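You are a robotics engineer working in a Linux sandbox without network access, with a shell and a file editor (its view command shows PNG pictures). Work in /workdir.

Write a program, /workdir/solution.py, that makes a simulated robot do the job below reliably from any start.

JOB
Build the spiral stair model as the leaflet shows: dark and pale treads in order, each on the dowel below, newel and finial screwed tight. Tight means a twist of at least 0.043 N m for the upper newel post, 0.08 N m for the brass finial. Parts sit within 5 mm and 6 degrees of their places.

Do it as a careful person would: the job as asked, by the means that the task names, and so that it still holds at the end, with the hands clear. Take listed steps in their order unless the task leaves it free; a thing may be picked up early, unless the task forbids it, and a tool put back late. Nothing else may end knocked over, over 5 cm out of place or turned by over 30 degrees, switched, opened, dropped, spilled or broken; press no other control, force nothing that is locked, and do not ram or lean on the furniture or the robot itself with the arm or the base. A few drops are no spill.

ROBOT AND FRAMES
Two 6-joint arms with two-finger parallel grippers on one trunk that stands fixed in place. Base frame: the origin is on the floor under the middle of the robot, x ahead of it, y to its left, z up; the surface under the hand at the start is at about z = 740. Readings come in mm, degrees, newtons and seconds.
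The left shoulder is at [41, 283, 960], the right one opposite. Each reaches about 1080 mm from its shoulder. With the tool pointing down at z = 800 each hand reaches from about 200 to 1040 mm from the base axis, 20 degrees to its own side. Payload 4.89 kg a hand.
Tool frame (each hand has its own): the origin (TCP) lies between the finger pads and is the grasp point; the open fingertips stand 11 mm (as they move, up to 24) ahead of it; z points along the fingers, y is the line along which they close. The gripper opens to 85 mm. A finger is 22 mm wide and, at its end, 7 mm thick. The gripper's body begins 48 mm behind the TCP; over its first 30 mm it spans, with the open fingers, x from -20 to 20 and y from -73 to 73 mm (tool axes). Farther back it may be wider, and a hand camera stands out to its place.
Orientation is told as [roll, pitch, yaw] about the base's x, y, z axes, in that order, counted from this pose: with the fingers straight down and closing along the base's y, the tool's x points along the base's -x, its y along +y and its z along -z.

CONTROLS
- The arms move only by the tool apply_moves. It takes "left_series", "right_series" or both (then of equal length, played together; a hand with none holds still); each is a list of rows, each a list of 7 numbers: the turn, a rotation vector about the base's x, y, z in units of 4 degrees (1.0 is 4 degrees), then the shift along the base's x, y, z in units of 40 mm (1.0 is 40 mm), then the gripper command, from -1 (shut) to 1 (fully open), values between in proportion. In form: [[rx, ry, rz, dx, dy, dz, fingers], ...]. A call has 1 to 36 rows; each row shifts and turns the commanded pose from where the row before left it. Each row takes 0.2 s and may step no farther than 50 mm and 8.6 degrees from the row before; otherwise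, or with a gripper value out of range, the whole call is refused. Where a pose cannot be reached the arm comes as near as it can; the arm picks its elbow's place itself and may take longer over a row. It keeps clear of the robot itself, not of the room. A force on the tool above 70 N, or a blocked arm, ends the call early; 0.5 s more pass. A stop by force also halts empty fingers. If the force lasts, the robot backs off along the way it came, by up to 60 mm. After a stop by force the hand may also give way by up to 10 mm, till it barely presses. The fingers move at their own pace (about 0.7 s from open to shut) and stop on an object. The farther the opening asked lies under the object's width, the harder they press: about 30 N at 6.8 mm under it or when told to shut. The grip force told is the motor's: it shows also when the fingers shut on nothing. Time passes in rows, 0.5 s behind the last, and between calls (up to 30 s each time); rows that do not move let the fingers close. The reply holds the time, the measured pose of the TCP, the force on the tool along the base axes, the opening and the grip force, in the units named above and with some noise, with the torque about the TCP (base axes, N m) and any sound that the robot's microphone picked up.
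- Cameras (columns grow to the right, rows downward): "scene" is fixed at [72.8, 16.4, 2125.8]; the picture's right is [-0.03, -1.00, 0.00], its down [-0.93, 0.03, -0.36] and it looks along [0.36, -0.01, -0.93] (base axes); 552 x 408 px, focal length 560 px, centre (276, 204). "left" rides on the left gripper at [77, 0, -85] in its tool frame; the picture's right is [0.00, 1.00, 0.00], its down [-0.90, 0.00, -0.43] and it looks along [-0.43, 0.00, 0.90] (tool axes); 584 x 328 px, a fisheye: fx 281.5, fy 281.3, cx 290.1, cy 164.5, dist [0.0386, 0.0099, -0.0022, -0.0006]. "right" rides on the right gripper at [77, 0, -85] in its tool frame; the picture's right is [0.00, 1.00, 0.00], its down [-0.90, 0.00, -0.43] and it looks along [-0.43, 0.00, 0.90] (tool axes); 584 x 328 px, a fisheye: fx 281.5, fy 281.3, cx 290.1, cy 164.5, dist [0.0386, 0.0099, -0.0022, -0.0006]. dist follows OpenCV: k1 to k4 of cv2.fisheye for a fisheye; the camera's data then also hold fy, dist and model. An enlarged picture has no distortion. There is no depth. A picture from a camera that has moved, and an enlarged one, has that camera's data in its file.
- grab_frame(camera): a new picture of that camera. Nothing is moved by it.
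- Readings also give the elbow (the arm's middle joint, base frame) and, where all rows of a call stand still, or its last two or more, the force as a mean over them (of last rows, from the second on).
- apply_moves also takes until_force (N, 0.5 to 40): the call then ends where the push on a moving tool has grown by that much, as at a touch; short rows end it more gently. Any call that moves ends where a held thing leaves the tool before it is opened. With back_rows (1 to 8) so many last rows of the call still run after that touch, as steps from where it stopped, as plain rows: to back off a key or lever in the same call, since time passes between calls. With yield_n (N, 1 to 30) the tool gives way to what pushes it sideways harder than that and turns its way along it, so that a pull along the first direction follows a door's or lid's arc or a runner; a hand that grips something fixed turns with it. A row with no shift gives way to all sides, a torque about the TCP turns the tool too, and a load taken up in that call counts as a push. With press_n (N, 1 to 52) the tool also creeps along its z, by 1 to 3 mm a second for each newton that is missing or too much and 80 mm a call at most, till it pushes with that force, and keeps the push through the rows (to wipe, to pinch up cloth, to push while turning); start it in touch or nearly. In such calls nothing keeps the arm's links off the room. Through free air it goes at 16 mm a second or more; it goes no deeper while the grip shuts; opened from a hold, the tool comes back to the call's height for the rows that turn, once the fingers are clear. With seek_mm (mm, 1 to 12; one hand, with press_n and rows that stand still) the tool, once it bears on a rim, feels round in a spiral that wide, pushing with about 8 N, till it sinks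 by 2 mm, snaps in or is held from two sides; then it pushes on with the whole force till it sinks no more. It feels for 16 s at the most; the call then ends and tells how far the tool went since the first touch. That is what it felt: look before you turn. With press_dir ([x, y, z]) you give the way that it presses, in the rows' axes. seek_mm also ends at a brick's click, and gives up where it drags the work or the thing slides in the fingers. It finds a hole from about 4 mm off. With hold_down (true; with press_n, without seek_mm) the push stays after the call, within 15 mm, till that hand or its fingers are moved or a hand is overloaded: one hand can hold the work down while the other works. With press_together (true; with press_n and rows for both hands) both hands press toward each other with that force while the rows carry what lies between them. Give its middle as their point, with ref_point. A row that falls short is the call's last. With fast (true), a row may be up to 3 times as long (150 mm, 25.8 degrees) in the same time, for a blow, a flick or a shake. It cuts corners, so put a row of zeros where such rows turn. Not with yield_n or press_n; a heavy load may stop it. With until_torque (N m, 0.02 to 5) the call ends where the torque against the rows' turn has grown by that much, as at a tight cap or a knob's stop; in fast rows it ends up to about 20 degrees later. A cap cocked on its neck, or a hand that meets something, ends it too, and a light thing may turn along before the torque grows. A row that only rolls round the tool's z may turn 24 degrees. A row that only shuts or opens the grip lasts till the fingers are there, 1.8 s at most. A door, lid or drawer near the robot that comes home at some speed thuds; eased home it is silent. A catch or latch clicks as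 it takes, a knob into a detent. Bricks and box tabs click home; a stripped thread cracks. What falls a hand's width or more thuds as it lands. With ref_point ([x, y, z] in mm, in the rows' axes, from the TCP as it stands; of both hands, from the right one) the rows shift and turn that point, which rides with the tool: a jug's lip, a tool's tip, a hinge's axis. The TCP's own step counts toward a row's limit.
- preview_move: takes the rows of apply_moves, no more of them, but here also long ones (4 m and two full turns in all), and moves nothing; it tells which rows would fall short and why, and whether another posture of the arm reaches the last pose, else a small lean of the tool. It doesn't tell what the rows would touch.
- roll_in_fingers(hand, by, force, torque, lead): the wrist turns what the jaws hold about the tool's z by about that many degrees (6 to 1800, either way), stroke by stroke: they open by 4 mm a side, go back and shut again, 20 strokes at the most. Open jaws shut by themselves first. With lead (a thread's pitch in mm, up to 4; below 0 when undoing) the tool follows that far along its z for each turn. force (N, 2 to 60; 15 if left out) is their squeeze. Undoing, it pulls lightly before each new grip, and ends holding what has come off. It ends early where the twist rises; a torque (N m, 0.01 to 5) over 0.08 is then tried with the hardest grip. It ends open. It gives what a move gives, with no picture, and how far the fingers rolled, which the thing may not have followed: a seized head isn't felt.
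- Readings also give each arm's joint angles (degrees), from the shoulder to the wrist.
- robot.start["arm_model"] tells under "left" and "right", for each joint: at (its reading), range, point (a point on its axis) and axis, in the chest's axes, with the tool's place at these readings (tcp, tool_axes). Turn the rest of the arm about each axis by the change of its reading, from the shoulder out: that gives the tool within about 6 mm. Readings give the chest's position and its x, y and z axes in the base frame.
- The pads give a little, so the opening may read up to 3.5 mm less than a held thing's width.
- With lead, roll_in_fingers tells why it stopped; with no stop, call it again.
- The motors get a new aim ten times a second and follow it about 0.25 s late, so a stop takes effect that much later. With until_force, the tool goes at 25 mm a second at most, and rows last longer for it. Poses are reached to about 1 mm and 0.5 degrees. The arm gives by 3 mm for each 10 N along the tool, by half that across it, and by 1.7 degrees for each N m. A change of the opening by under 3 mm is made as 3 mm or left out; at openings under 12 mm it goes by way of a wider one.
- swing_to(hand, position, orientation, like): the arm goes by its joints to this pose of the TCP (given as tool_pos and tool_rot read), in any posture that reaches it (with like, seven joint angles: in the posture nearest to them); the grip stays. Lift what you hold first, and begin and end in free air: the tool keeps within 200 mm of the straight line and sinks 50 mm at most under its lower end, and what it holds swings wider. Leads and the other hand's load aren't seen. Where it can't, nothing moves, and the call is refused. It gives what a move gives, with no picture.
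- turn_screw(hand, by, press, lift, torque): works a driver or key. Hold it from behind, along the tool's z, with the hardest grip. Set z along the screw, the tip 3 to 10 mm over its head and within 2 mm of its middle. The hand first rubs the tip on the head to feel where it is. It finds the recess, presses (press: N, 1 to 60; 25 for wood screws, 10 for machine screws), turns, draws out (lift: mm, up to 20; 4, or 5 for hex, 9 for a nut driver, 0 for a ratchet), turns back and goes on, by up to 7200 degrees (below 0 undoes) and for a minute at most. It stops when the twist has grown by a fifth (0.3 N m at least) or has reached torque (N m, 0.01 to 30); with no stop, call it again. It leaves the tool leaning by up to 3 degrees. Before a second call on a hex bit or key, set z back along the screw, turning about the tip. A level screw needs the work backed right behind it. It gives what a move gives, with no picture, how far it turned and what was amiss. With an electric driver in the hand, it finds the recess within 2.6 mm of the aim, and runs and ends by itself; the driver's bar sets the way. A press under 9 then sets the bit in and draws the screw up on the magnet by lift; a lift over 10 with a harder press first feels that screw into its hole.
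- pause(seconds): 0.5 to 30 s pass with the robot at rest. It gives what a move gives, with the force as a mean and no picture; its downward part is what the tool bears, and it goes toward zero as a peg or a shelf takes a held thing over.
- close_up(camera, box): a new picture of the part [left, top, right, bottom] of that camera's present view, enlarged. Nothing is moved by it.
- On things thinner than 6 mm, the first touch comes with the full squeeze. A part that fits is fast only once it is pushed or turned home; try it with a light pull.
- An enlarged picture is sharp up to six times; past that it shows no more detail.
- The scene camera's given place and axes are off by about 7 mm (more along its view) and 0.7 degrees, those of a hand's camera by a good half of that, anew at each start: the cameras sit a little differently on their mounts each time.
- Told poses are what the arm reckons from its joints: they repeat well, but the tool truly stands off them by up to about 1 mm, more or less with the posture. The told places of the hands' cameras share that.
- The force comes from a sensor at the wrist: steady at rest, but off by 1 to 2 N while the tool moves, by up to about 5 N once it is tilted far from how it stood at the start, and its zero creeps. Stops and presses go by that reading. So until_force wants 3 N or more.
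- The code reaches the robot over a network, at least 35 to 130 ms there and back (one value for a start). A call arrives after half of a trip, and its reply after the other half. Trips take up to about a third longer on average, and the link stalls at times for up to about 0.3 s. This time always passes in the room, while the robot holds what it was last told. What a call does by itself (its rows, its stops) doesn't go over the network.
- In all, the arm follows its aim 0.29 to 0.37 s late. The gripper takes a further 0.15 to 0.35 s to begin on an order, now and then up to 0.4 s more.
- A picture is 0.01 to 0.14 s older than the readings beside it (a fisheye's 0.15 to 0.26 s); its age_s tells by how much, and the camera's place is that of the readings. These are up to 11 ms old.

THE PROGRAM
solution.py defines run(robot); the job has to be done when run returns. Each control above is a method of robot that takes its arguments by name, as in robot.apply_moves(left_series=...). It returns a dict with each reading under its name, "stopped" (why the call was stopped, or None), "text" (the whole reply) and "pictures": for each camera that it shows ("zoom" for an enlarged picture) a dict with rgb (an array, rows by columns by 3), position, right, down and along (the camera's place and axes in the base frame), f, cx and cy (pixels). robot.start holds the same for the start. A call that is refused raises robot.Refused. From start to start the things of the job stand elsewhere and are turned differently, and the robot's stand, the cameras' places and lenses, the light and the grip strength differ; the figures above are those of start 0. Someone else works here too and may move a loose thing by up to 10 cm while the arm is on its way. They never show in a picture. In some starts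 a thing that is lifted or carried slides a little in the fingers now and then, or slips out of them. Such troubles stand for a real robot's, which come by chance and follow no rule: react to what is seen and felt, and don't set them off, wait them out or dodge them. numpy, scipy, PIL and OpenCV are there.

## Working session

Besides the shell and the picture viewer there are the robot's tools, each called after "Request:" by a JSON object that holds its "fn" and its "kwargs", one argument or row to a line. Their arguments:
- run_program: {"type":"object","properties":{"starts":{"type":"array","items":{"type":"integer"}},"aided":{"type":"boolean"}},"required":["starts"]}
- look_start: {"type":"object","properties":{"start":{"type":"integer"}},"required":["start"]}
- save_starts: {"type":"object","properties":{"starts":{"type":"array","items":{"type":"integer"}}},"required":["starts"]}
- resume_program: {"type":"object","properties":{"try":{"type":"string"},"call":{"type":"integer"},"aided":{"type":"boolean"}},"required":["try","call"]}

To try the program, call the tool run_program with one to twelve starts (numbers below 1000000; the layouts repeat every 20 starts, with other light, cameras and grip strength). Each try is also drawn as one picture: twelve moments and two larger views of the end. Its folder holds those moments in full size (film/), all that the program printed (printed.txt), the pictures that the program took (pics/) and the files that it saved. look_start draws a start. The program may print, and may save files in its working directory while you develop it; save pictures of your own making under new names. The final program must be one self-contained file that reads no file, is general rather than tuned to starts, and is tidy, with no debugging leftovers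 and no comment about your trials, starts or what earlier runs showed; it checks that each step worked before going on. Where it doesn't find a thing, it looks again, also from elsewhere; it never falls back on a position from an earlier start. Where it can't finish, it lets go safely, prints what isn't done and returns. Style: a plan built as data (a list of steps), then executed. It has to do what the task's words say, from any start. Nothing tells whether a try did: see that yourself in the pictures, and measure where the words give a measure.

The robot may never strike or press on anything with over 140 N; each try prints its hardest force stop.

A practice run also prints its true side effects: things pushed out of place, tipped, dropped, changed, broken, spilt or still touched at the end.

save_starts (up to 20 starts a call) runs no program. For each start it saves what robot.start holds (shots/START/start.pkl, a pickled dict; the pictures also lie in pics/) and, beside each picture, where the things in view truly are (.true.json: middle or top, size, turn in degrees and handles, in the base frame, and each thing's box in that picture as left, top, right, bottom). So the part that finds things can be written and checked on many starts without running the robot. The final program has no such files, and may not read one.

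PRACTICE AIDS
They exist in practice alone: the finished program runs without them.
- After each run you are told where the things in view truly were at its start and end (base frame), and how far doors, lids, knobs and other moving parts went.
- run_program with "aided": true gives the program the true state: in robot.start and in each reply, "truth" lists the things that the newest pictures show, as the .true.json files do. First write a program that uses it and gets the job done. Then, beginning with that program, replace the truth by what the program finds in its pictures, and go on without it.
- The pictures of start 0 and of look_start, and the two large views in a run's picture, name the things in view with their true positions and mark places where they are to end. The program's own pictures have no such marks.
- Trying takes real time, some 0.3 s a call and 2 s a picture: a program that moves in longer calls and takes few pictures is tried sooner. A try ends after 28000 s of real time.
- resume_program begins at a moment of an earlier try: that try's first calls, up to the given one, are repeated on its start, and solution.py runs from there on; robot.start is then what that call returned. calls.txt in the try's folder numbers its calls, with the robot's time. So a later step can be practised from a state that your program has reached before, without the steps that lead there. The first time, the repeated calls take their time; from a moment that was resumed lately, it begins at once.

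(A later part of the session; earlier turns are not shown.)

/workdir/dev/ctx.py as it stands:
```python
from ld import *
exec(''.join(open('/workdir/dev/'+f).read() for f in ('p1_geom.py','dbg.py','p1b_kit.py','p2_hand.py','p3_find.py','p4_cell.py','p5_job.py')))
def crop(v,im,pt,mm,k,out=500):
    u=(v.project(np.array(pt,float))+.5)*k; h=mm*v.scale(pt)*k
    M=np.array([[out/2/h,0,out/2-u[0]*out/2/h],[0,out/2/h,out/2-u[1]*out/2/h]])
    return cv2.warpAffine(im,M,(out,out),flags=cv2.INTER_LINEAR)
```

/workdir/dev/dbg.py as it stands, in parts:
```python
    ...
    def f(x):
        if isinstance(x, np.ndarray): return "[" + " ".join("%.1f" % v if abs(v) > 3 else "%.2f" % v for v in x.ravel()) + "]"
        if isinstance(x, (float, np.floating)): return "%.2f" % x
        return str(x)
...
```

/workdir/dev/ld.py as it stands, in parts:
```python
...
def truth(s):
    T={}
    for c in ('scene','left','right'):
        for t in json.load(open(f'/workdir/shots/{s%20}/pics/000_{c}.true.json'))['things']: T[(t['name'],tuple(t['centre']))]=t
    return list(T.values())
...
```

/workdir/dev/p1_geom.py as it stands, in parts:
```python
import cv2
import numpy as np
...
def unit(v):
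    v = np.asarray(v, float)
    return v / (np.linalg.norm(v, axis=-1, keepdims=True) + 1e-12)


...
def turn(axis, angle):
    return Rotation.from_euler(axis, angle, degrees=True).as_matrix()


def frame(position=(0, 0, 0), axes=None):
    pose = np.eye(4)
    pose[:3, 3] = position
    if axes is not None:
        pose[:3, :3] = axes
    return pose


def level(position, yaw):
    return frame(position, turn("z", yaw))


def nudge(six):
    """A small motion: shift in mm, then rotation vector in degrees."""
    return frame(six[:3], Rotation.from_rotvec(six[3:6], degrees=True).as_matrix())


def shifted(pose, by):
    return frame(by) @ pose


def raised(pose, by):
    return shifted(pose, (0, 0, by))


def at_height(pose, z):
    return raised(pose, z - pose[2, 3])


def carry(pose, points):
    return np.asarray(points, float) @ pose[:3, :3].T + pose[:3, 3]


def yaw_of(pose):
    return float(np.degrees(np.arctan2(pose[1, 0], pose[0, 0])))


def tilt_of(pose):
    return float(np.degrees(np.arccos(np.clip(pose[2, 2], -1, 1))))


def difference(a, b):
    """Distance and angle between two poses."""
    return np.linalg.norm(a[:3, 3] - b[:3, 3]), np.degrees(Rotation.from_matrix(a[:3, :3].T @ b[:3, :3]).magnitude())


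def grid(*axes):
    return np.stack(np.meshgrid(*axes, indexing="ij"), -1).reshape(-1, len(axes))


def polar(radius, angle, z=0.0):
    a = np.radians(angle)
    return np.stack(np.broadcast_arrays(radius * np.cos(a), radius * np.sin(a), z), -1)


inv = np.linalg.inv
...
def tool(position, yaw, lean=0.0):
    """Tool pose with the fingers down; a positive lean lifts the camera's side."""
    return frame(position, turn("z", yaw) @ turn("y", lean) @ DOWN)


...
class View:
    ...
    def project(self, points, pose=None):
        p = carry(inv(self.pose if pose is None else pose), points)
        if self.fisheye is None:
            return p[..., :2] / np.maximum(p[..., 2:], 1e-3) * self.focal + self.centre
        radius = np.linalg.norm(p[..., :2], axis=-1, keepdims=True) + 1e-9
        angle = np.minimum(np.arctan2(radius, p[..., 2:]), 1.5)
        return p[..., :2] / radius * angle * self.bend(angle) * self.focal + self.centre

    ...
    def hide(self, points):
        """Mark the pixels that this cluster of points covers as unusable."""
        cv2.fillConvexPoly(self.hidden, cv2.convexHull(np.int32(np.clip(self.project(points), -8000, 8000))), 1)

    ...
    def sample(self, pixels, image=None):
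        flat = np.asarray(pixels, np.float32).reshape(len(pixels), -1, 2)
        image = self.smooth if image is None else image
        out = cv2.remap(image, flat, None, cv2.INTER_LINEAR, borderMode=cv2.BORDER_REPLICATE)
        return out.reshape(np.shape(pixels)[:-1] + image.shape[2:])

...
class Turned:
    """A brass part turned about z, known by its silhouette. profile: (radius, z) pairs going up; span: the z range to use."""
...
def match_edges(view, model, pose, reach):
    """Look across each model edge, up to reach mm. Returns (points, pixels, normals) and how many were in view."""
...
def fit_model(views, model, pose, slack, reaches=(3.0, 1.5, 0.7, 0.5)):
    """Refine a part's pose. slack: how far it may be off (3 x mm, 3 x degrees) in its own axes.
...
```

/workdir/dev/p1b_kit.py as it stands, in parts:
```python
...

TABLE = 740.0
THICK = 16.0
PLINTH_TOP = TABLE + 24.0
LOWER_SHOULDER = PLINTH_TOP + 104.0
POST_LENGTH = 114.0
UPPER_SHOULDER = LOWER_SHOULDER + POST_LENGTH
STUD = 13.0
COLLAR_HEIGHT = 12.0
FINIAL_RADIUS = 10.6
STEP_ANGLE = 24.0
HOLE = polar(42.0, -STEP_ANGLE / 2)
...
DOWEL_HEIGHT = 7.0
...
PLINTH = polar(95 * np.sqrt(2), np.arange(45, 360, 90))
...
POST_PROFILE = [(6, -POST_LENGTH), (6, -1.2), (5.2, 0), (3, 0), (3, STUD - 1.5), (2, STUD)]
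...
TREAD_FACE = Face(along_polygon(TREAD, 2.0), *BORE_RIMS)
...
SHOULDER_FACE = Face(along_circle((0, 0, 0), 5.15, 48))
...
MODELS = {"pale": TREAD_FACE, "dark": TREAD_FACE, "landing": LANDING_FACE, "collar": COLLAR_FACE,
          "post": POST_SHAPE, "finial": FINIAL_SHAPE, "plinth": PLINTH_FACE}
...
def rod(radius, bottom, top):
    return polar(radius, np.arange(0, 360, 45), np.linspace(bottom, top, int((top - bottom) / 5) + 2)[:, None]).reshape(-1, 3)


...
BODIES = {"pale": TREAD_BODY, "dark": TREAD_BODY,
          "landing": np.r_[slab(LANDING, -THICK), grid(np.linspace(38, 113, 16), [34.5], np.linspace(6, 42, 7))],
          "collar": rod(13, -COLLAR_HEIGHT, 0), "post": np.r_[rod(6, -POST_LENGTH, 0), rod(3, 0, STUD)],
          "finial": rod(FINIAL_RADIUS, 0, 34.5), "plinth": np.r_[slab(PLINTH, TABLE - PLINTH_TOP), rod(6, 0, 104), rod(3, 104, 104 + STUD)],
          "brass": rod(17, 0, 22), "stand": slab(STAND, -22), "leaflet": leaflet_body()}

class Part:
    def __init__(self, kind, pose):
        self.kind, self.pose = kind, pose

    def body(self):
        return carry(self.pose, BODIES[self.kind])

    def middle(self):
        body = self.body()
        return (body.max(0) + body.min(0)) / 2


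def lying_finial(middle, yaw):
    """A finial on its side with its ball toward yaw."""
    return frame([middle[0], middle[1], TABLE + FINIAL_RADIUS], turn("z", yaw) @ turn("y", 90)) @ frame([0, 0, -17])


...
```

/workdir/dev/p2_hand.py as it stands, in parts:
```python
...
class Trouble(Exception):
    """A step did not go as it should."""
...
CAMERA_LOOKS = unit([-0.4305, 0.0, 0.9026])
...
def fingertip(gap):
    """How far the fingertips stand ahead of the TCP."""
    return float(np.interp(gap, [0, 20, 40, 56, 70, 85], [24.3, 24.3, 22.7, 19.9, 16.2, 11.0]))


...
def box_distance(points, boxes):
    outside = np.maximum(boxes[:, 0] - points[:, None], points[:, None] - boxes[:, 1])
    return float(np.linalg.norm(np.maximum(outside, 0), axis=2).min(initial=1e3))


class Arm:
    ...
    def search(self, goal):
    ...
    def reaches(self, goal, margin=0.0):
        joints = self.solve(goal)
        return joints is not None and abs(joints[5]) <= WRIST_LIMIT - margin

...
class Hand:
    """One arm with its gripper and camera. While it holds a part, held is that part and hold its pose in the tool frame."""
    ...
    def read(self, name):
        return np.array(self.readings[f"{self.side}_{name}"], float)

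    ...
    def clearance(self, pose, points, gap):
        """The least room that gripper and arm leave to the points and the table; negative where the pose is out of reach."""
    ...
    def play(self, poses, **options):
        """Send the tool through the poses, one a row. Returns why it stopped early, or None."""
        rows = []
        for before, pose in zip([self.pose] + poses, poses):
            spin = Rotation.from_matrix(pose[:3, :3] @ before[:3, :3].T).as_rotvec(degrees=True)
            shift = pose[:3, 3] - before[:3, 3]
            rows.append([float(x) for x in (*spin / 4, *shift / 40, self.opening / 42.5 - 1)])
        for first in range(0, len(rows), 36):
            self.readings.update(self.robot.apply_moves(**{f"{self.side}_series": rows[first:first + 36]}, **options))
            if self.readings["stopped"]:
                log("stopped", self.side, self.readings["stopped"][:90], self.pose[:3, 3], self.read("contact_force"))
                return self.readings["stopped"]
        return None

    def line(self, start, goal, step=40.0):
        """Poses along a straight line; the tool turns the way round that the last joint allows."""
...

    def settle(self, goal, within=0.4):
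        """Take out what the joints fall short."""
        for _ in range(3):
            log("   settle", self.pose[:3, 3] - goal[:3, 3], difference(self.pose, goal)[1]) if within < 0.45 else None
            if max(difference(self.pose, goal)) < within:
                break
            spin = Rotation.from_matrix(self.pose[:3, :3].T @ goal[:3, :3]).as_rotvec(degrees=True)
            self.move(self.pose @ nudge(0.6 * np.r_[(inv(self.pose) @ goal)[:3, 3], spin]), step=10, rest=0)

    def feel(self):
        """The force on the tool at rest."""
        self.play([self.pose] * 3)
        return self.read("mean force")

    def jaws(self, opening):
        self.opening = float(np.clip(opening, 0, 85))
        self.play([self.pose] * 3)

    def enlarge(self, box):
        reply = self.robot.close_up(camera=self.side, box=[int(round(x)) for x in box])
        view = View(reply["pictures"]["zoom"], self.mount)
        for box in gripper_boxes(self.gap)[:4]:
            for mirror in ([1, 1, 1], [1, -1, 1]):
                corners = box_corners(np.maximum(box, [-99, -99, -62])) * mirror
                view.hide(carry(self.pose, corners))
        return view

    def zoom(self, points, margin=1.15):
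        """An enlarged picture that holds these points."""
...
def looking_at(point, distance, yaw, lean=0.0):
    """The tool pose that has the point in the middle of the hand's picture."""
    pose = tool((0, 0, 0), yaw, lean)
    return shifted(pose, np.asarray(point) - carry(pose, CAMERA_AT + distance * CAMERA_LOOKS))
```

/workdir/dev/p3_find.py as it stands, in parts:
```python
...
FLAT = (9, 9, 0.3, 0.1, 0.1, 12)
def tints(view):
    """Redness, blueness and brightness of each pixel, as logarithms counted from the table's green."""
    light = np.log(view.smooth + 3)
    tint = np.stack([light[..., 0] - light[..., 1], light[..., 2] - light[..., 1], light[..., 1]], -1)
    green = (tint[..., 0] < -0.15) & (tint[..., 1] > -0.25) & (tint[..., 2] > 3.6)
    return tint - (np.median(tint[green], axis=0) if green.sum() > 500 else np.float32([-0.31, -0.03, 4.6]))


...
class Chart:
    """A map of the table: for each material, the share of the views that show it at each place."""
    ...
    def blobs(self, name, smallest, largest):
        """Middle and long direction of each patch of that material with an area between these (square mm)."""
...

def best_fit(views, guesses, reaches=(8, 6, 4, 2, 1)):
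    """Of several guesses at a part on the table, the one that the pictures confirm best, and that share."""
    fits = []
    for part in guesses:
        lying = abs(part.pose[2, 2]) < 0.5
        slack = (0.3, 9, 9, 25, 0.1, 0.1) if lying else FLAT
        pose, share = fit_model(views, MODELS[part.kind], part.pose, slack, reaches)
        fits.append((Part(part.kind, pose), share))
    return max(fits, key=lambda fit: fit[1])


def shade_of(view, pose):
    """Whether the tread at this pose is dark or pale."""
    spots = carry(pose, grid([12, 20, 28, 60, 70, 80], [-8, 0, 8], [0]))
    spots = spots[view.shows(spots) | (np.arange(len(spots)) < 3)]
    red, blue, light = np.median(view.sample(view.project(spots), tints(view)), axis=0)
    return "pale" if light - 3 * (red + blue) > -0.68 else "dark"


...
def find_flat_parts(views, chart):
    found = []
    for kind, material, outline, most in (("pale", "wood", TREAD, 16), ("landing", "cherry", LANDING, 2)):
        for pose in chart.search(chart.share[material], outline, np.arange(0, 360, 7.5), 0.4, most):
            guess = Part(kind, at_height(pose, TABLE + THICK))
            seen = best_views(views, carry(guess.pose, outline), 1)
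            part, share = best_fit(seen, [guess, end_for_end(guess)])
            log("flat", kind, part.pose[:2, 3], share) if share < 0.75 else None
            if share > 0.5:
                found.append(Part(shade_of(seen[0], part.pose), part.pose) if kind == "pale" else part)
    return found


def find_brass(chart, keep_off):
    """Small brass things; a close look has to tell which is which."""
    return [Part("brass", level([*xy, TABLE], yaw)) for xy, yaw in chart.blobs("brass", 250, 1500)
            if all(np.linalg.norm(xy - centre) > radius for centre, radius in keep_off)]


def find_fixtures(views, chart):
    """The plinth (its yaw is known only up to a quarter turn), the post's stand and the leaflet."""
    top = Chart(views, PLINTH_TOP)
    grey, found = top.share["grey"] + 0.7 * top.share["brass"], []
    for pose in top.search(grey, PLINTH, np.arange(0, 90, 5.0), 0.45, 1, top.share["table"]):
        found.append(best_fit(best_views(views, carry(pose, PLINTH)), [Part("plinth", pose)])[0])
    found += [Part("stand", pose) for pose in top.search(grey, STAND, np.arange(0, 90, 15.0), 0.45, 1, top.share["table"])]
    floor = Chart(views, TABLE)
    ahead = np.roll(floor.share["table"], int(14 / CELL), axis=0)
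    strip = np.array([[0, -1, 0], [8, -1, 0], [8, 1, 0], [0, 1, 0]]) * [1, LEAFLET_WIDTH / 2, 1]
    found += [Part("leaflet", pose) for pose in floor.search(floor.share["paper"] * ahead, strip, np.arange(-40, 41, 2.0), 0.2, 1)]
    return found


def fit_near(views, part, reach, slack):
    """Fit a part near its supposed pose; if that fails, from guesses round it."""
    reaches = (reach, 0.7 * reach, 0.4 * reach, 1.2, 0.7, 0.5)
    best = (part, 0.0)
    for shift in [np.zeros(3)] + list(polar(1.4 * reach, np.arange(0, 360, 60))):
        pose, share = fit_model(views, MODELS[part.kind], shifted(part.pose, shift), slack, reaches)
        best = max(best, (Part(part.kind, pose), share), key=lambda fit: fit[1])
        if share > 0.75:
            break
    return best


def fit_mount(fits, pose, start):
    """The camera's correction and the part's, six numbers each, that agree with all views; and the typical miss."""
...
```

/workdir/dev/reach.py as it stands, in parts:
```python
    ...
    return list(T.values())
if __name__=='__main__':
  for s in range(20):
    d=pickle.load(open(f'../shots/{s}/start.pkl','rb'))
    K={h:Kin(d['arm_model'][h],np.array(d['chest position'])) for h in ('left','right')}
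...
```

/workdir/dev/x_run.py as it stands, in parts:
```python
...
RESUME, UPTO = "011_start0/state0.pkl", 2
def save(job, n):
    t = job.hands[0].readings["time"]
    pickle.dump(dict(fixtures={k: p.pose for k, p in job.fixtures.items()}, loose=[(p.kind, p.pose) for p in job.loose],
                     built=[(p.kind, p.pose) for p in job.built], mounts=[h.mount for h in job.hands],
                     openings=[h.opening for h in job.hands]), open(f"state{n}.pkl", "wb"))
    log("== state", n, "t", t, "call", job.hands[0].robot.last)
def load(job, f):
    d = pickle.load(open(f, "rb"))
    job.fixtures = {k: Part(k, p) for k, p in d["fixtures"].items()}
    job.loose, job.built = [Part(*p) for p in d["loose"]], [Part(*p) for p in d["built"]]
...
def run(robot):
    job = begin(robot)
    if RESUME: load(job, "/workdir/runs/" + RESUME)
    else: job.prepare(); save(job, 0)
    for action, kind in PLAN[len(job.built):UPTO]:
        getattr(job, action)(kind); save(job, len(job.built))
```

```bash
cd /workdir/dev
python3 - <<'E'
s=open('p1b_kit.py').read()
s=s.replace("PLINTH_TOP + 104.0","PLINTH_TOP + 106.0").replace("rod(6, 0, 104), rod(3, 104, 104 + STUD)","rod(6, 0, 106), rod(3, 106, 106 + STUD)")
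a=s.index('def lying_finial')
s=s[:a]+'''def lying(kind, middle, yaw):
    """A round part on its side, with its top toward yaw."""
    body = BODIES[kind]
    pose = frame([middle[0], middle[1], TABLE + body[:, 0].max()], turn("z", yaw) @ turn("y", 90))
    return Part(kind, pose @ frame([0, 0, -(body[:, 2].max() + body[:, 2].min()) / 2]))


def standing(kind, middle, yaw):
    """A part the right way up on the table."""
    body = BODIES[kind]
    return Part(kind, level([middle[0], middle[1], TABLE - body[:, 2].min()], yaw) @ frame(-(body.max(0) + body.min(0)) * [0.5, 0.5, 0]))


class Grip:
    """A way to hold a part: the tool's pose in the part's frame.

    The lowest edge of the fingertips is level with `at`, which is given in the frame `within` whose z points up.
    """

    def __init__(self, at, width, yaw, lean=0.0, within=np.eye(4)):
        pose = tool((0, 0, 0), yaw, lean)
        lift = [0, 0, 11 * abs(np.sin(np.radians(lean)))]
        self.pose = within @ shifted(pose, np.add(at, lift) - carry(pose, (0, 0, fingertip(width))))
        self.width, self.opening, self.name = width, width + 11, (at[0], round(yaw), lean)


ROUND_YAWS = (0, 45, -45, 90, -90, 135, -135, 180)


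def fitting_grips(part):
    """The grips with which a part can go on the newel, the best first.

    A tread is held by its hub, or it would jam like a drawer; the tool leans outward to clear the newel.
    """
    if not part.upright():
        return []
    if part.kind in SHADES:
        return [Grip((-9, 0, 3 - THICK), 32.5, 0, lean) for lean in (32, 15, 42, 0)]
    if part.kind == "landing":
        return [Grip((12, 11, -11), 54.0, 0, lean) for lean in (0, 12, -12)]
    depth, width, leans = {"collar": (2.5 - COLLAR_HEIGHT, 26.0, (0, 15)), "post": (-42, 12.0, (0,)),
                           "finial": (5, 2 * FINIAL_RADIUS, (0,))}[part.kind]
    return [Grip((0, 0, depth), width, yaw - yaw_of(part.pose), lean) for lean in leans for yaw in ROUND_YAWS]


def moving_grips(part):
    """The grips with which a part can be moved on the table, or stood up."""
    leans = (0, 15, -15, 30, -30)
    if part.kind in SHADES:
        return [Grip((x, 0, 2.5 - THICK), 33 + 0.1 * x, yaw, lean) for x in (40, 10, 75) for lean in leans for yaw in (0, 180)]
    if part.kind == "landing":
        return [Grip((23, 11, -11), 54.0, yaw, lean) for lean in leans[:3] for yaw in (0, 180)]
    if part.upright():
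        depth, width = {"collar": (2.5 - COLLAR_HEIGHT, 26.0), "post": (-42, 12.0), "finial": (3, 2 * FINIAL_RADIUS)}[part.kind]
        return [Grip((0, 0, depth), width, yaw - yaw_of(part.pose), lean) for lean in leans for yaw in ROUND_YAWS]
    side = frame(axes=turn("y", -90))
    ways = [(13, 180, -30), (11, 0, 60), (13, 0, 0), (13, 180, 0), (13, 180, 25), (13, 0, 25)]
    return [Grip((x, 0, 2.2 - FINIAL_RADIUS), 2 * FINIAL_RADIUS, 180 - yaw, lean, side) for x, yaw, lean in ways]
'''
s=s.replace('''        return (body.max(0) + body.min(0)) / 2
''','''        return (body.max(0) + body.min(0)) / 2

    def upright(self):
        return tilt_of(self.pose) < 20
''')
s=s.replace("TABLE = 740.0\n",'SHADES = ("pale", "dark")\nTABLE = 740.0\n')
s=s.replace('''class Part:''','''DEPTH = {kind: -body[:, 2].min() for kind, body in BODIES.items()}


class Part:''')
open('p1b_kit.py','w').write(s)

s=open('p2_hand.py').read()
s=s.replace('''            log("   settle", self.pose[:3, 3] - goal[:3, 3], difference(self.pose, goal)[1]) if within < 0.45 else None\n''','')
s=s.replace("def settle(self, goal, within=0.4):","def settle(self, goal, within=0.5):").replace("for _ in range(3):\n            if max(diff","for _ in range(2):\n            if max(diff")
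s=s.replace('''self.readings["stopped"][:90], self.pose[:3, 3], self.read("contact_force"))''','''self.readings["stopped"][28:100], self.pose[:3, 3], self.read("contact_force"))''')
s=s.replace('''    def enlarge(self, box):''','''    def roll(self, **options):
        self.readings.update(self.robot.roll_in_fingers(hand=self.side, **options))
        self.opening = self.gap
        log("roll", self.pose[:3, 3], self.readings["fingers rolled"], self.readings["stopped"])
        return self.readings["stopped"]

    def enlarge(self, box):''')
open('p2_hand.py','w').write(s)

s=open('p3_find.py').read()
a=s.index('def best_fit');b=s.index('def shade_of')
s=s[:a]+'''def slack_of(part):
    """How far a part that rests on the table may be from its supposed pose, in its own axes."""
    if not part.upright():
        return 0.3, 9, 9, 25, 0.1, 0.1
    return (3, 3, 0.7, 1, 1, 0.1) if part.kind == "post" else FLAT


def best_fit(views, guesses, reaches=(8, 6, 4, 2, 1)):
    """Of several guesses at a part on the table, the one that the pictures confirm best, and that share."""
    fits = [fit_model(views, MODELS[part.kind], part.pose, slack_of(part), reaches) for part in guesses]
    best = int(np.argmax([share for _, share in fits]))
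    return Part(guesses[best].kind, fits[best][0]), fits[best][1]


'''+s[b:]
s=s.replace('''            log("flat", kind, part.pose[:2, 3], share) if share < 0.75 else None\n''','''            log("flat", kind, part.pose[:2, 3], share) if 0.4 < share < 0.7 else None\n''')
s=s.replace('''grey, found = top.share["grey"] + 0.7 * top.share["brass"], []
    for pose in top.search(grey, PLINTH,''','''grey, found = top.share["grey"] + 0.7 * top.share["brass"], []
    for pose in top.search(grey + 0.7 * (top.share["wood"] + top.share["cherry"]), PLINTH,''')
s=s.replace('''def fit_near(views, part, reach, slack):''','''def fit_near(views, part, reach, slack, model=None):''').replace("fit_model(views, MODELS[part.kind], shifted(","fit_model(views, model or MODELS[part.kind], shifted(")
s=s.replace("def find_fixtures(views, chart):","def find_fixtures(views):")
open('p3_find.py','w').write(s)
E
cat > p4_cell.py <<'E'


# ---------------------------------------------------------------- the table, and moving about over it

LOOKOUT = 1110.0
SURVEY = [(450, 400, 15), (740, 400, 8), (700, 120, 5), (450, 120, 15)]
SURVEY_AGAIN = [(360, 560, 15), (680, 560, 15), (780, 280, -8), (620, 0, -8), (360, 100, 15)]
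CALIBRATION = [(0, 0, 190, 0), (0, 0, 310, 110), (0, 0, 310, -110), (90, 0, 190, 0), (-90, 0, 190, 0), (0, 25, 190, 0)]
HOVER = 45.0


class Cell:
    """The two hands and what is known of the things round them.

    The plinth's frame has its x along the first tread; built parts are kept in that frame.
    """

    def __init__(self, robot):
        readings = dict(robot.start)
        self.hands = [Hand(robot, side, readings) for side in ("left", "right")]
        self.fixtures, self.loose, self.built = {}, [], []

    @property
    def plinth(self):
        return self.fixtures["plinth"]

    def stair(self):
        return [Part(part.kind, self.plinth.pose @ part.pose) for part in self.built]

    def has(self, kind):
        return any(part.kind == kind for part in self.built)

    def obstacles(self, but=None):
        parts = list(self.fixtures.values()) + self.loose + self.stair()
        return np.concatenate([[[0, 0, -1e3]]] + [part.body() for part in parts if part is not but])

    # ---- travel

    def room(self, hand, pose, points):
        """The least room round the hand and what it holds."""
        room = hand.clearance(pose, points, hand.gap)
        if hand.held:
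            body = BODIES[hand.held.kind]
            room = min(room, box_distance(carry(inv(pose @ hand.hold), points), np.array([[body.min(0), body.max(0)]])),
                       carry(pose @ hand.hold, body)[:, 2].min() - TABLE)
        return room

    def route(self, hand, goal):
        """The lowest clear way to the goal: up, across and down."""
        start, points = hand.pose, self.obstacles()
        spare = [min(self.room(hand, pose, points) - 1.5, 10) for pose in (start, goal)]
        for pull in (0, 60, 150):
            for rise in (0, 30, 60, 100, 140, 190, 240, 300):
                ends = [at_height(pose, max(start[2, 3], goal[2, 3]) + rise) for pose in (start, goal)]
                ends = [shifted(pose, pull * unit((hand.arm.points[0] - pose[:3, 3]) * [1, 1, 0])) for pose in ends]
                legs = [(*ends, 18.0), (start, ends[0], spare[0]), (ends[1], goal, max(spare[1], 0))]
                if all(self.room(hand, pose, points) > least for a, b, least in legs for pose in hand.line(a, b, 25)):
                    return ends + [goal]
        raise Trouble(f"the {hand.side} hand has no clear way")

    def travel(self, hand, goal):
        for other in self.hands:
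            if other is not hand:
                self.park(other)
        if hand.move(*self.route(hand, goal)) or difference(hand.pose, goal)[0] > 6:
            raise Trouble(f"the {hand.side} hand was stopped on its way")

    def park(self, hand):
        goal = tool((360, 540 * hand.sign, LOOKOUT), 0)
        if difference(hand.pose, goal)[0] > 20:
            hand.move(*self.route(hand, goal))

    def nearest_hands(self, point):
        return sorted(self.hands, key=lambda hand: -hand.sign * point[1])

    # ---- looking

    def look(self, points, distance, leans=(22, 5, -12), yaws=ROUND_YAWS, hands=None):
        """An enlarged picture of these points, from the first viewpoint that a hand can take."""
        middle, obstacles = (points.max(0) + points.min(0)) / 2, self.obstacles()
        for farther in (0, 50, 110, 180):
            for lean in leans:
                for hand in hands or self.nearest_hands(middle):
                    for yaw in yaws:
                        pose = looking_at(middle, distance + farther, yaw, lean)
                        if hand.arm.reaches(pose) and self.room(hand, pose, obstacles) > 22:
                            self.travel(hand, pose)
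                            return hand.zoom(points)
        raise Trouble("no viewpoint is within reach")

    def survey(self, spots=SURVEY):
        views = []
        for hand in self.hands:
            hand.jaws(85)
            for x, y, lean in spots:
                self.travel(hand, tool((x, y * hand.sign, LOOKOUT), 0, lean))
                views.append((hand, hand.enlarge((126, 0, 454, 328))))
        return views

    def take_stock(self, survey):
        """Work out from the survey's pictures where everything is."""
        for hand, view in survey:
            view.pose = view.told @ hand.mount
        views = [view for _, view in survey]
        found = {part.kind: part for part in find_fixtures(views)}
        if "plinth" not in found:
            raise Trouble("the plinth is not to be seen")
        if self.built:
            turns = [found["plinth"].pose @ level((0, 0, 0), yaw) for yaw in (0, 90, 180, 270)]
            found["plinth"].pose = min(turns, key=lambda pose: difference(pose, self.plinth.pose)[1])
        self.fixtures.update(found)
        for view in views:
            for part in self.stair():
                view.hide(part.body())
        chart = Chart(views, TABLE + 9)
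        keep_off = [(found[kind].pose[:2, 3], radius) for kind, radius in (("plinth", 105), ("stand", 30)) if kind in found]
        self.loose = find_flat_parts(views, chart) + find_brass(chart, keep_off)
        if "stand" in found and not self.has("post"):
            self.loose.append(Part("post", at_height(found["stand"].pose, TABLE + 3.5 + POST_LENGTH)))
        log("stock", " ".join(part.kind[:2] for part in self.loose))

    def calibrate(self, hand):
        """Find how the camera sits on the hand, from several views of one tread."""
        treads = [part for part in self.loose if part.kind in SHADES]
        points = self.obstacles()
        for part in sorted(treads, key=lambda part: np.linalg.norm(part.middle()[:2] - [520, 280 * hand.sign]))[:3]:
            start, fits, six, spread = part.pose, [], np.zeros(12), 1.0
            for yaw, lean, distance, aside in CALIBRATION:
                pose = shifted(looking_at(part.middle(), distance, yaw, lean), (0, aside, 0))
                while self.room(hand, pose, points) < 22 and pose[2, 3] < LOOKOUT:
                    pose = shifted(pose, -20 * pose[:3, :3] @ CAMERA_LOOKS)
                self.travel(hand, pose)
                view = hand.zoom(part.body(), 1.4)
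                seen, share = fit_near([view], part, 8, (9, 9, 5, 0.5, 0.5, 9))
                log("cal", hand.side, seen.pose[:3, 3], share) if share < 0.8 else None
                if share > 0.6:
                    fits.append((view, match_edges(view, TREAD_FACE, seen.pose, 0.5)[0]))
                    six, spread = fit_mount(fits, start, six)
                    hand.mount, part.pose = nudge(six[:6]), start @ nudge(six[6:])
            log("mount", hand.side, six[:6], len(fits), spread)
            if len(fits) >= len(CALIBRATION) - 1 and spread < 0.3:
                return
            hand.mount = np.eye(4)
        raise Trouble(f"the {hand.side} camera could not be calibrated")

    def measure_plinth(self):
        """Look straight down on the plinth; while it is bare, turn its frame to the dowel."""
        view = self.look(carry(self.plinth.pose, 1.08 * PLINTH), 340)
        for part in self.stair():
            view.hide(part.body())
        seen, share = fit_near([view], self.plinth, 6, FLAT)
        log("plinth", seen.pose[:3, 3], yaw_of(seen.pose), share)
        if share < 0.4:
            raise Trouble("the plinth is not where it was")
        self.plinth.pose = at_height(seen.pose, PLINTH_TOP)
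        if not self.built:
            turns = [self.plinth.pose @ level((0, 0, 0), yaw) for yaw in (0, 90, 180, 270)]
            spots = HOLE + grid([-1, 0, 1], [-1, 0, 1], [5])
            redness = [np.median(view.sample(view.project(carry(pose, spots)), tints(view))[:, 0]) for pose in turns]
            self.plinth.pose = turns[int(np.argmax(redness))]
            log("dowel", yaw_of(self.plinth.pose), np.array(redness))

    def identify_brass(self):
        """Look closely at each small brass thing, to tell what it is and how it lies."""
        for thing in [part for part in self.loose if part.kind == "brass"]:
            xy, yaw = thing.pose[:2, 3], yaw_of(thing.pose)
            view = self.look(rod(32, 0, 20) + [*xy, TABLE], 200)
            for xy, yaw in Chart([view], TABLE + 11).blobs("brass", 250, 1500):
                guesses = [standing("collar", xy, 0), standing("finial", xy, 0), lying("finial", xy, yaw), lying("finial", xy, yaw + 180)]
                part, share = best_fit([view], guesses, (4, 2, 1, 0.6))
                log("brass", part.kind, part.pose[:3, 3], part.pose[:3, 2], share)
                if share > 0.5 and np.linalg.norm(xy - thing.pose[:2, 3]) < 20 and thing in self.loose:
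                    self.loose[self.loose.index(thing)] = part

    def measure_post(self, post):
        middle = carry(post.pose, rod(14, -POST_LENGTH + 20, STUD))
        views = [self.look(middle, 260, (-15, 0), [yaw + by for by in (0, 30, -30, 180)]) for yaw in (-45, 45)]
        pose, share = fit_model(views, Turned(POST_PROFILE, (-90, STUD)), post.pose, (6, 6, 1, 3, 3, 0.01), (6, 3, 1.5, 0.7, 0.5))
        log("post", pose[:3, 3] - post.pose[:3, 3], tilt_of(pose), share)
        if share < 0.5:
            raise Trouble("the post is not in its stand")
        post.pose = pose

    def inspect(self, hand, part):
        """Measure a part closely, from where the hand stands."""
        view = hand.zoom(part.body(), 1.3)
        seen, share = fit_near([view], part, 5 if part.kind in ("landing",) + SHADES else 3, slack_of(part))
        log("inspect", part.kind, seen.pose[:3, 3] - part.pose[:3, 3], difference(seen.pose, part.pose)[1], share)
        if share < 0.55 or (part.kind in SHADES and shade_of(view, seen.pose) != part.kind):
            raise Trouble(f"the {part.kind} part is not where it was")
        if part.kind != "post":
            part.pose = seen.pose

    # ---- taking and putting

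    @staticmethod
    def can_hold(hand, pose, grip, points, rises=(0, HOVER)):
        """Whether the hand can hold a part that has this pose, and come and go from above."""
        poses = [raised(pose @ grip.pose, rise) for rise in rises]
        return all(hand.arm.reaches(pose, 4.0) and hand.clearance(pose, points, grip.opening) > 2.5 for pose in poses)

    def free_spots(self, kind, points):
        """Middles of empty patches of the table where a part may be put down."""
        reach = np.ptp(BODIES[kind][:, :2], axis=0).max() / 2 + 35
        spots = sorted(grid(np.arange(400, 841, 55), np.arange(-440, 441, 55)), key=lambda xy: np.hypot(xy[0] - 520, abs(xy[1]) - 230))
        return [xy for xy in spots if np.linalg.norm(points[:, :2] - xy, axis=1).min() > reach]

    def pick(self, hand, part, grip):
        hand.jaws(grip.opening)
        self.travel(hand, raised(part.pose @ grip.pose, HOVER + 15 * (part.kind == "post")))
        self.inspect(hand, part)
        goal = part.pose @ grip.pose
        if hand.move(at_height(goal, hand.pose[2, 3]), raised(goal, 12), step=5, until_force=8) or hand.move(goal, step=2.5, until_force=6):
            hand.move(raised(hand.pose, HOVER), step=10)
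            raise Trouble(f"the fingers met something at the {part.kind} part")
        hand.settle(goal, 0.8)
        hand.jaws(0)
        log("grip", hand.side, grip.name, hand.gap)
        hand.held, hand.hold = part, inv(hand.pose) @ part.pose
        self.loose.remove(part)
        if abs(hand.gap - grip.width) > 4:
            self.let_go(hand, grip.opening)
            raise Trouble(f"the {part.kind} part is not in the fingers")

    def lift(self, hand):
        width = hand.gap
        if hand.move(raised(hand.pose, HOVER), step=8) or hand.gap < width - 3:
            raise Trouble(f"the {hand.held.kind} part slipped")

    def let_go(self, hand, opening):
        hand.jaws(opening)
        hand.held = hand.hold = None
        hand.move(raised(hand.pose, HOVER), step=12)

    def put_down(self, hand, pose):
        part, width = hand.held, hand.gap
        goal = pose @ inv(hand.hold)
        self.travel(hand, raised(goal, HOVER))
        hand.move(raised(goal, 8), step=5, until_force=8) or hand.move(raised(goal, -1.2), step=1.5, until_force=4)
        self.let_go(hand, width + 11)
        self.loose.append(Part(part.kind, pose))
E
cat > p5_job.py <<'E'


# ---------------------------------------------------------------- the job

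PLAN = [("stack", "dark"), ("stack", "pale"), ("stack", "pale"), ("stack", "pale"), ("stack", "dark"), ("stack", "pale"),
        ("screw", "post"),
        ("stack", "pale"), ("stack", "pale"), ("stack", "dark"), ("stack", "pale"), ("stack", "pale"), ("stack", "pale"),
        ("stack", "landing"), ("stack", "collar"),
        ("screw", "finial")]
TORQUE = {"post": 0.09, "finial": 0.14}
PITCH = 1.0
TRIES = 5


class Job(Cell):
    """Carries out the plan's steps."""

    def __init__(self, robot):
        super().__init__(robot)
        self.tried = []

    def shoulder(self):
        return UPPER_SHOULDER if self.has("post") else LOWER_SHOULDER

    def treads(self):
        return sum(DEPTH[part.kind] == THICK for part in self.built)

    def seats(self, kind):
        """Where the next part, of this kind, is to end; a round one may end at any yaw."""
        if DEPTH[kind] == THICK:
            return [self.plinth.pose @ level((0, 0, (self.treads() + 1) * THICK), self.treads() * STEP_ANGLE)]
        return [level((*self.plinth.pose[:2, 3], UPPER_SHOULDER), yaw) for yaw in ROUND_YAWS]

    def prepare(self):
        for hand in self.hands:
            hand.move(at_height(hand.pose, LOOKOUT))
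        survey = self.survey()
        self.take_stock(survey)
        for hand in self.hands:
            self.calibrate(hand)
        self.take_stock(survey)
        self.measure_plinth()

    # ---- choosing

    def takes(self, part, grips, points):
        for grip in grips:
            for hand in self.nearest_hands(part.middle()):
                if self.can_hold(hand, part.pose, grip, points):
                    yield hand, grip

    def first_move(self, part, detours, points):
        """Hand, grip and goal of the first move that brings the part to its seat, by way of so many places on the table."""
        if not detours:
            for hand, grip in self.takes(part, fitting_grips(part), points):
                for seat in self.seats(part.kind):
                    lift = self.shoulder() + STUD + DEPTH[part.kind] + 22 - seat[2, 3]
                    if self.can_hold(hand, seat, grip, points, (0, lift / 2, lift)):
                        return hand, grip, seat
            return None
        takes = list(islice(self.takes(part, moving_grips(part), points), 4))
        rest = standing if detours == 1 else lying
        for xy in self.free_spots(part.kind, points)[:24] if takes and (detours == 1 or not part.upright()) else []:
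            for yaw in ROUND_YAWS:
                there = rest(part.kind, xy, yaw)
                for hand, grip in takes:
                    if self.can_hold(hand, there.pose, grip, points):
                        if self.first_move(there, detours - 1, points):
                            return hand, grip, there.pose
                        break
        return None

    def fetch(self, kind):
        """Take a part of this kind in a grip that fits it on the newel. Returns the hand, the grip and the seat."""
        if kind in ("collar", "finial") and not any(part.kind == kind for part in self.loose):
            self.identify_brass()
        for _ in range(4):
            parts = [part for part in self.loose if part.kind == kind]
            parts.sort(key=lambda part: np.linalg.norm(part.middle() - self.plinth.pose[:3, 3]))
            if kind == "post" and parts:
                self.measure_post(parts[0])
            moves = ((part, detours, self.first_move(part, detours, self.obstacles(part))) for detours in range(3) for part in parts)
            part, detours, move = next((found for found in moves if found[2]), (None, 0, None))
            if move is None:
                break
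            hand, grip, goal = move
            self.pick(hand, part, grip)
            self.lift(hand)
            if not detours:
                return move
            self.put_down(hand, goal)
        raise Trouble(f"no {kind} part is to be had")

    # ---- fitting

    def sight(self, hand, seat):
        """With the part held beside the newel's tip, measure both in one picture. Returns the corrected seat."""
        kind = hand.held.kind
        newel = level((*self.plinth.pose[:2, 3], self.shoulder()), 0)
        over = at_height(seat, self.shoulder() + STUD + DEPTH[kind] + 22) @ inv(hand.hold)
        self.travel(hand, shifted(over, -36 * unit(over[:3, 0] * [1, 1, 0])))
        held = Part(kind, hand.pose @ hand.hold)
        view = hand.zoom(np.r_[held.body()[BODIES[kind][:, 0] < 75], carry(newel, rod(16, 0, STUD))])
        seen, share = fit_in_hand(view, held, hand.pose)
        found, sure = fit_newel(view, newel, self.has("collar"))
        change = inv(held.pose) @ seen.pose
        log("sight", change[:3, 3], Rotation.from_matrix(change[:3, :3]).as_rotvec(degrees=True), share, "newel", found[:2, 3] - newel[:2, 3], sure)
        if share < 0.5:
            raise Trouble(f"the {kind} part has shifted in the fingers")
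        if sure < 0.5:
            raise Trouble("the newel is not where it was")
        hand.hold = inv(hand.pose) @ seen.pose
        by = (found[:3, 3] - newel[:3, 3]) * [1, 1, 0]
        self.plinth.pose = shifted(self.plinth.pose, by)
        return shifted(seat, by)

    @staticmethod
    def height(hand):
        """The z of the held part's underside."""
        return (hand.pose @ hand.hold)[2, 3] - DEPTH[hand.held.kind]

    def sink(self, hand, z, zero, step, limit):
        """Lower the held part's underside to z, giving way to side forces. False if something bears it up before."""
        side = np.zeros(3)
        for _ in range(20):
            drop = min(self.height(hand) - z, 5 * step)
            if drop < 0.6:
                break
            stopped = hand.move(shifted(hand.pose, side - [0, 0, drop]), step=step, rest=2, until_force=limit)
            force = (hand.feel() if stopped else hand.read("mean force")) - zero
            self.holding(hand)
            side = np.clip(force * [0.1, 0.1, 0], -0.6, 0.6)
            log("   sink", self.height(hand) - z, force) if np.abs(force).max() > 4 else None
            if stopped or force[2] > 0.7 * limit:
                hand.move(shifted(hand.pose, side + [0, 0, max(force[2] - 2, 0) / 4]), rest=0)
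                return False
        return True

    @staticmethod
    def holding(hand):
        if hand.gap < 6:
            raise Trouble(f"the {hand.held.kind} part slipped")

    def thread(self, hand, seat, rim):
        """Bring the held part over the newel and down past the rim at this z. Returns the force on the free hand."""
        def with_underside_at(z):
            return at_height(seat, z + DEPTH[hand.held.kind]) @ inv(hand.hold)

        tip = self.shoulder() + STUD
        hand.move(at_height(with_underside_at(0), hand.pose[2, 3]), with_underside_at(tip + 4), step=20)
        hand.settle(with_underside_at(tip + 4))
        zero = hand.feel()
        for shift in [np.zeros(3)] + list(polar(1.5, np.arange(0, 360, 60))):
            start = shifted(with_underside_at(rim + 3), shift)
            if not hand.move(at_height(start, hand.pose[2, 3]), start, step=2.5, until_force=6):
                hand.settle(start)
                if self.sink(hand, rim - 4, zero, 1.5, 7):
                    return zero
            log("missed", self.height(hand) - rim)
            hand.move(raised(hand.pose, 4), step=4)
        raise Trouble(f"the {hand.held.kind} part does not go on the newel")

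    def stack(self, kind):
        hand, grip, seat = self.fetch(kind)
        seat = self.sight(hand, seat)
        zero = self.thread(hand, seat, self.shoulder())
        bottom, axis = seat[2, 3] - DEPTH[kind], frame(seat[:3, 3])
        log("on", (inv(seat) @ hand.pose @ hand.hold)[:2, 3])
        for twist in (2, -4, 6, -8, 10, -12, 0):
            if self.sink(hand, bottom + DOWEL_HEIGHT + 2, zero, 4, 14):
                self.sink(hand, bottom - 3, zero, 1.5, 7)
            log("seat", self.height(hand) - bottom)
            if self.height(hand) < bottom + 3:
                break
            hand.move(raised(hand.pose, 4), axis @ level((0, 0, 4), twist) @ inv(axis) @ hand.pose, step=4)
        else:
            raise Trouble(f"the {kind} part does not go down to its seat")
        self.let_go(hand, grip.opening)
        self.built.append(Part(kind, inv(self.plinth.pose) @ seat))
        view = hand.zoom(carry(seat, BODIES[kind]), 1.2)
        view.hide(carry(at_height(axis, self.shoulder()), np.r_[rod(6.5, seat[2, 3] - self.shoulder(), 0), rod(3.5, 0, STUD)]))
        seen, share = fit_near([view], Part(kind, seat), 3, (1, 1, 4, 0.3, 0.3, 4))
        at = inv(seat) @ seen.pose
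        log("placed", at[:3, 3], yaw_of(at), tilt_of(at), share)

    def screw(self, kind):
        hand, grip, seat = self.fetch(kind)
        seat = self.sight(hand, seat)
        bottom = seat[2, 3] - DEPTH[kind]
        zero = self.thread(hand, seat, self.shoulder() + STUD - 0.5)
        self.sink(hand, bottom, zero, 1.0, 4)
        log("caught", (inv(seat) @ hand.pose @ hand.hold)[:3, 3])
        for _ in range(6):
            stopped = hand.roll(by=360, lead=PITCH, torque=TORQUE[kind])
            if stopped:
                break
            hand.move(tool((*seat[:2, 3], hand.pose[2, 3]), yaw_of(hand.pose) + 180), step=2)
        log("tight", self.height(hand) - bottom)
        self.let_go(hand, grip.opening + 10)
        self.built.append(Part(kind, inv(self.plinth.pose) @ seat))
        hand.zoom(carry(seat, BODIES[kind]), 1.5)

    # ---- the steps, with their second tries

    def recover(self):
        for hand in self.hands:
            if hand.held and hand.gap > 6:
                raise SystemError("still held")
            hand.held = hand.hold = None
            hand.move(at_height(hand.pose, hand.pose[2, 3] + 30), step=10)
        self.take_stock(self.survey())
        self.measure_plinth()

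    def do(self, action, kind):
        for _ in range(TRIES):
            try:
                return getattr(self, action)(kind)
            except Trouble as trouble:
                print(f"{trouble}; looking again")
                self.recover()
        raise Trouble("too many tries")
E
cat >> p3_find.py <<'E'


def fit_in_hand(view, part, hand_pose):
    """Fit a held part. The pads leave it free to slide along them and to pitch, but hardly anything else."""
    heading = part.pose if DEPTH[part.kind] == THICK else part.pose @ level((0, 0, 0), yaw_of(inv(part.pose) @ hand_pose))
    seen, share = fit_near([view], Part(part.kind, heading), 3, (1.5, 1, 0.7, 0.15, 1.0, 3))
    return Part(part.kind, seen.pose @ inv(heading) @ part.pose), share


def fit_newel(view, pose, collared):
    """Fit the top of the newel, seen from above."""
    slack = (3, 3, 0.05, 0.02, 0.02, 0.01)
    if collared:
        seen, share = fit_near([view], Part("collar", pose), 3, slack)
        return seen.pose, share
    rough = fit_model([view], Turned(POST_PROFILE, (-8, STUD)), pose, slack, (4, 2.5, 1.5, 0.7))[0]
    starts = [rough, pose] + [shifted(pose, by) for by in polar(1.8, np.arange(0, 360, 60))]
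    return max((fit_model([view], SHOULDER_FACE, start, slack, (1.3, 0.9, 0.5)) for start in starts), key=lambda fit: fit[1])
E
sed -i 's/^import cv2/from itertools import islice\n\nimport cv2/' p1_geom.py
python3 - <<'E'
s=open('x_run.py').read()
s=s.replace("getattr(job, action)(kind)","job.do(action, kind)").replace("job.hands[0].robot.last)","job.hands[0].robot.last + BASE)")
import re
s=re.sub(r"RESUME, UPTO = .*","RESUME, BASE, UPTO = None, 0, 16",s)
open('x_run.py','w').write(s)
E
cat > t_plan.py <<'E'
from ctx import *; import time
log=lambda *a:None
class Fake:
    def __init__(s,d): s.start=d
def scene(s):
    job=Job(Fake(pickle.load(open(f'../shots/{s}/start.pkl','rb'))))
    for t in truth(s):
        k=[k for k in ('dark','pale','landing','collar','plinth','post') if k in t['name']][0]; c=t['centre']
        if k=='plinth': job.fixtures[k]=Part(k,level([c[0],c[1],PLINTH_TOP],t['yaw']-90))
        elif k=='post': job.fixtures['stand']=Part('stand',level([c[0],c[1],762],t['yaw'])); job.loose.append(Part(k,level([c[0],c[1],857.5],0)))
        else: job.loose.append(standing(k,c,t['yaw']))
    return job
if __name__=='__main__':
  for s in map(int,sys.argv[1:]):
    job=scene(s); out=[]; t0=time.time()
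    for action,kind in PLAN[:-1]:
        while 1:
            parts=sorted([p for p in job.loose if p.kind==kind],key=lambda p:np.linalg.norm(p.middle()-job.plinth.pose[:3,3]))
            moves=((p,d,job.first_move(p,d,job.obstacles(p))) for d in range(2) for p in parts)
            p,d,m=next((f for f in moves if f[2]),(None,0,None))
            if m is None: out.append('FAIL'); job.loose.remove(parts[0]); job.built.append(Part(kind,inv(job.plinth.pose)@job.seats(kind)[0])); break
            job.loose.remove(p)
            if d: job.loose.append(Part(kind,m[2])); out.append('relay'+str(m[1].name).replace(' ',''))
            else: job.built.append(Part(kind,inv(job.plinth.pose)@m[2])); out.append(m[0].side[0]+str(m[1].name[2])); break
    print(s,' '.join(out),round(time.time()-t0))
E
python3 t_plan.py 0 1 2 3 4 5 6 7 8 9 & python3 t_plan.py 10 11 12 13 14 15 16 17 18 19; wait
```

```text
0 r32 l32 l32 r32 l32 l32 r0 FAIL r32 relay(40,0,0) l32 l32 r15 r32 l0 r0 32
1 r32 l32 r32 r32 r32 l32 r0 FAIL r32 r32 l32 r32 l32 l0 r0 30
2 r32 l32 r32 l32 l32 l32 r0 FAIL r32 l32 l32 r15 r32 l0 r0 31
3 r32 l32 r32 l32 l32 l15 r0 FAIL l32 r32 l42 l32 r32 l0 r0 36
4 l32 l32 l32 l32 r15 r32 r0 FAIL r32 r32 r32 l32 relay(40,180,0) l32 l0 r0 31
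5 r32 l32 r32 l32 r32 r32 r0 FAIL r32 relay(40,0,0) r32 l32 r15 l32 l0 r0 31
6 r32 r32 l32 r32 l32 l15 r0 FAIL l32 relay(40,0,0) l32 relay(40,180,0) l32 relay(40,0,15) l32 r15 l0 r0 30
7 r32 r32 r32 r15 r15 l15 r0 FAIL l32 l32 r32 r32 l32 l12 r0 29
8 r32 l32 l32 r32 l32 l0 r0 FAIL l32 r32 r32 l32 r32 l0 r0 28
9 r32 l32 r32 l0 l32 l32 r0 FAIL l32 r32 l32 r32 r32 l0 l0 30
10 r32 l32 r32 r15 r32 l32 r0 FAIL r32 l32 l32 l32 r32 l0 r0 33
11 r32 l32 l32 l15 r32 r32 r0 FAIL r32 l32 l32 l32 r32 l0 r0 35
12 r32 l32 r32 r32 r32 r32 r0 FAIL r32 relay(40,0,0) r32 r32 l32 l32 l0 r0 31
13 r32 r32 l32 l32 l32 r32 r0 FAIL r32 r32 l32 r32 l32 l0 r0 29
14 r32 l32 l32 l15 l32 r32 r0 FAIL FAIL l32 l32 r15 l32 l12 r0 52
15 r32 r32 r32 r32 r32 l32 r0 FAIL r32 l32 l32 r32 l32 l0 r0 28
16 l32 l32 r32 r32 r32 l32 r0 FAIL r32 relay(40,0,0) r32 r32 r32 l0 l0 r0 29
17 r32 l32 l32 l15 l32 r32 r0 FAIL l32 l32 l32 r15 r15 l0 r0 30
18 r32 l32 r32 r32 l15 r32 r0 FAIL r32 FAIL FAIL r32 l32 l12 r15 49
19 r32 l32 r32 l32 l32 r15 r0 FAIL l32 r32 r32 r32 l15 l0 r0 30
```

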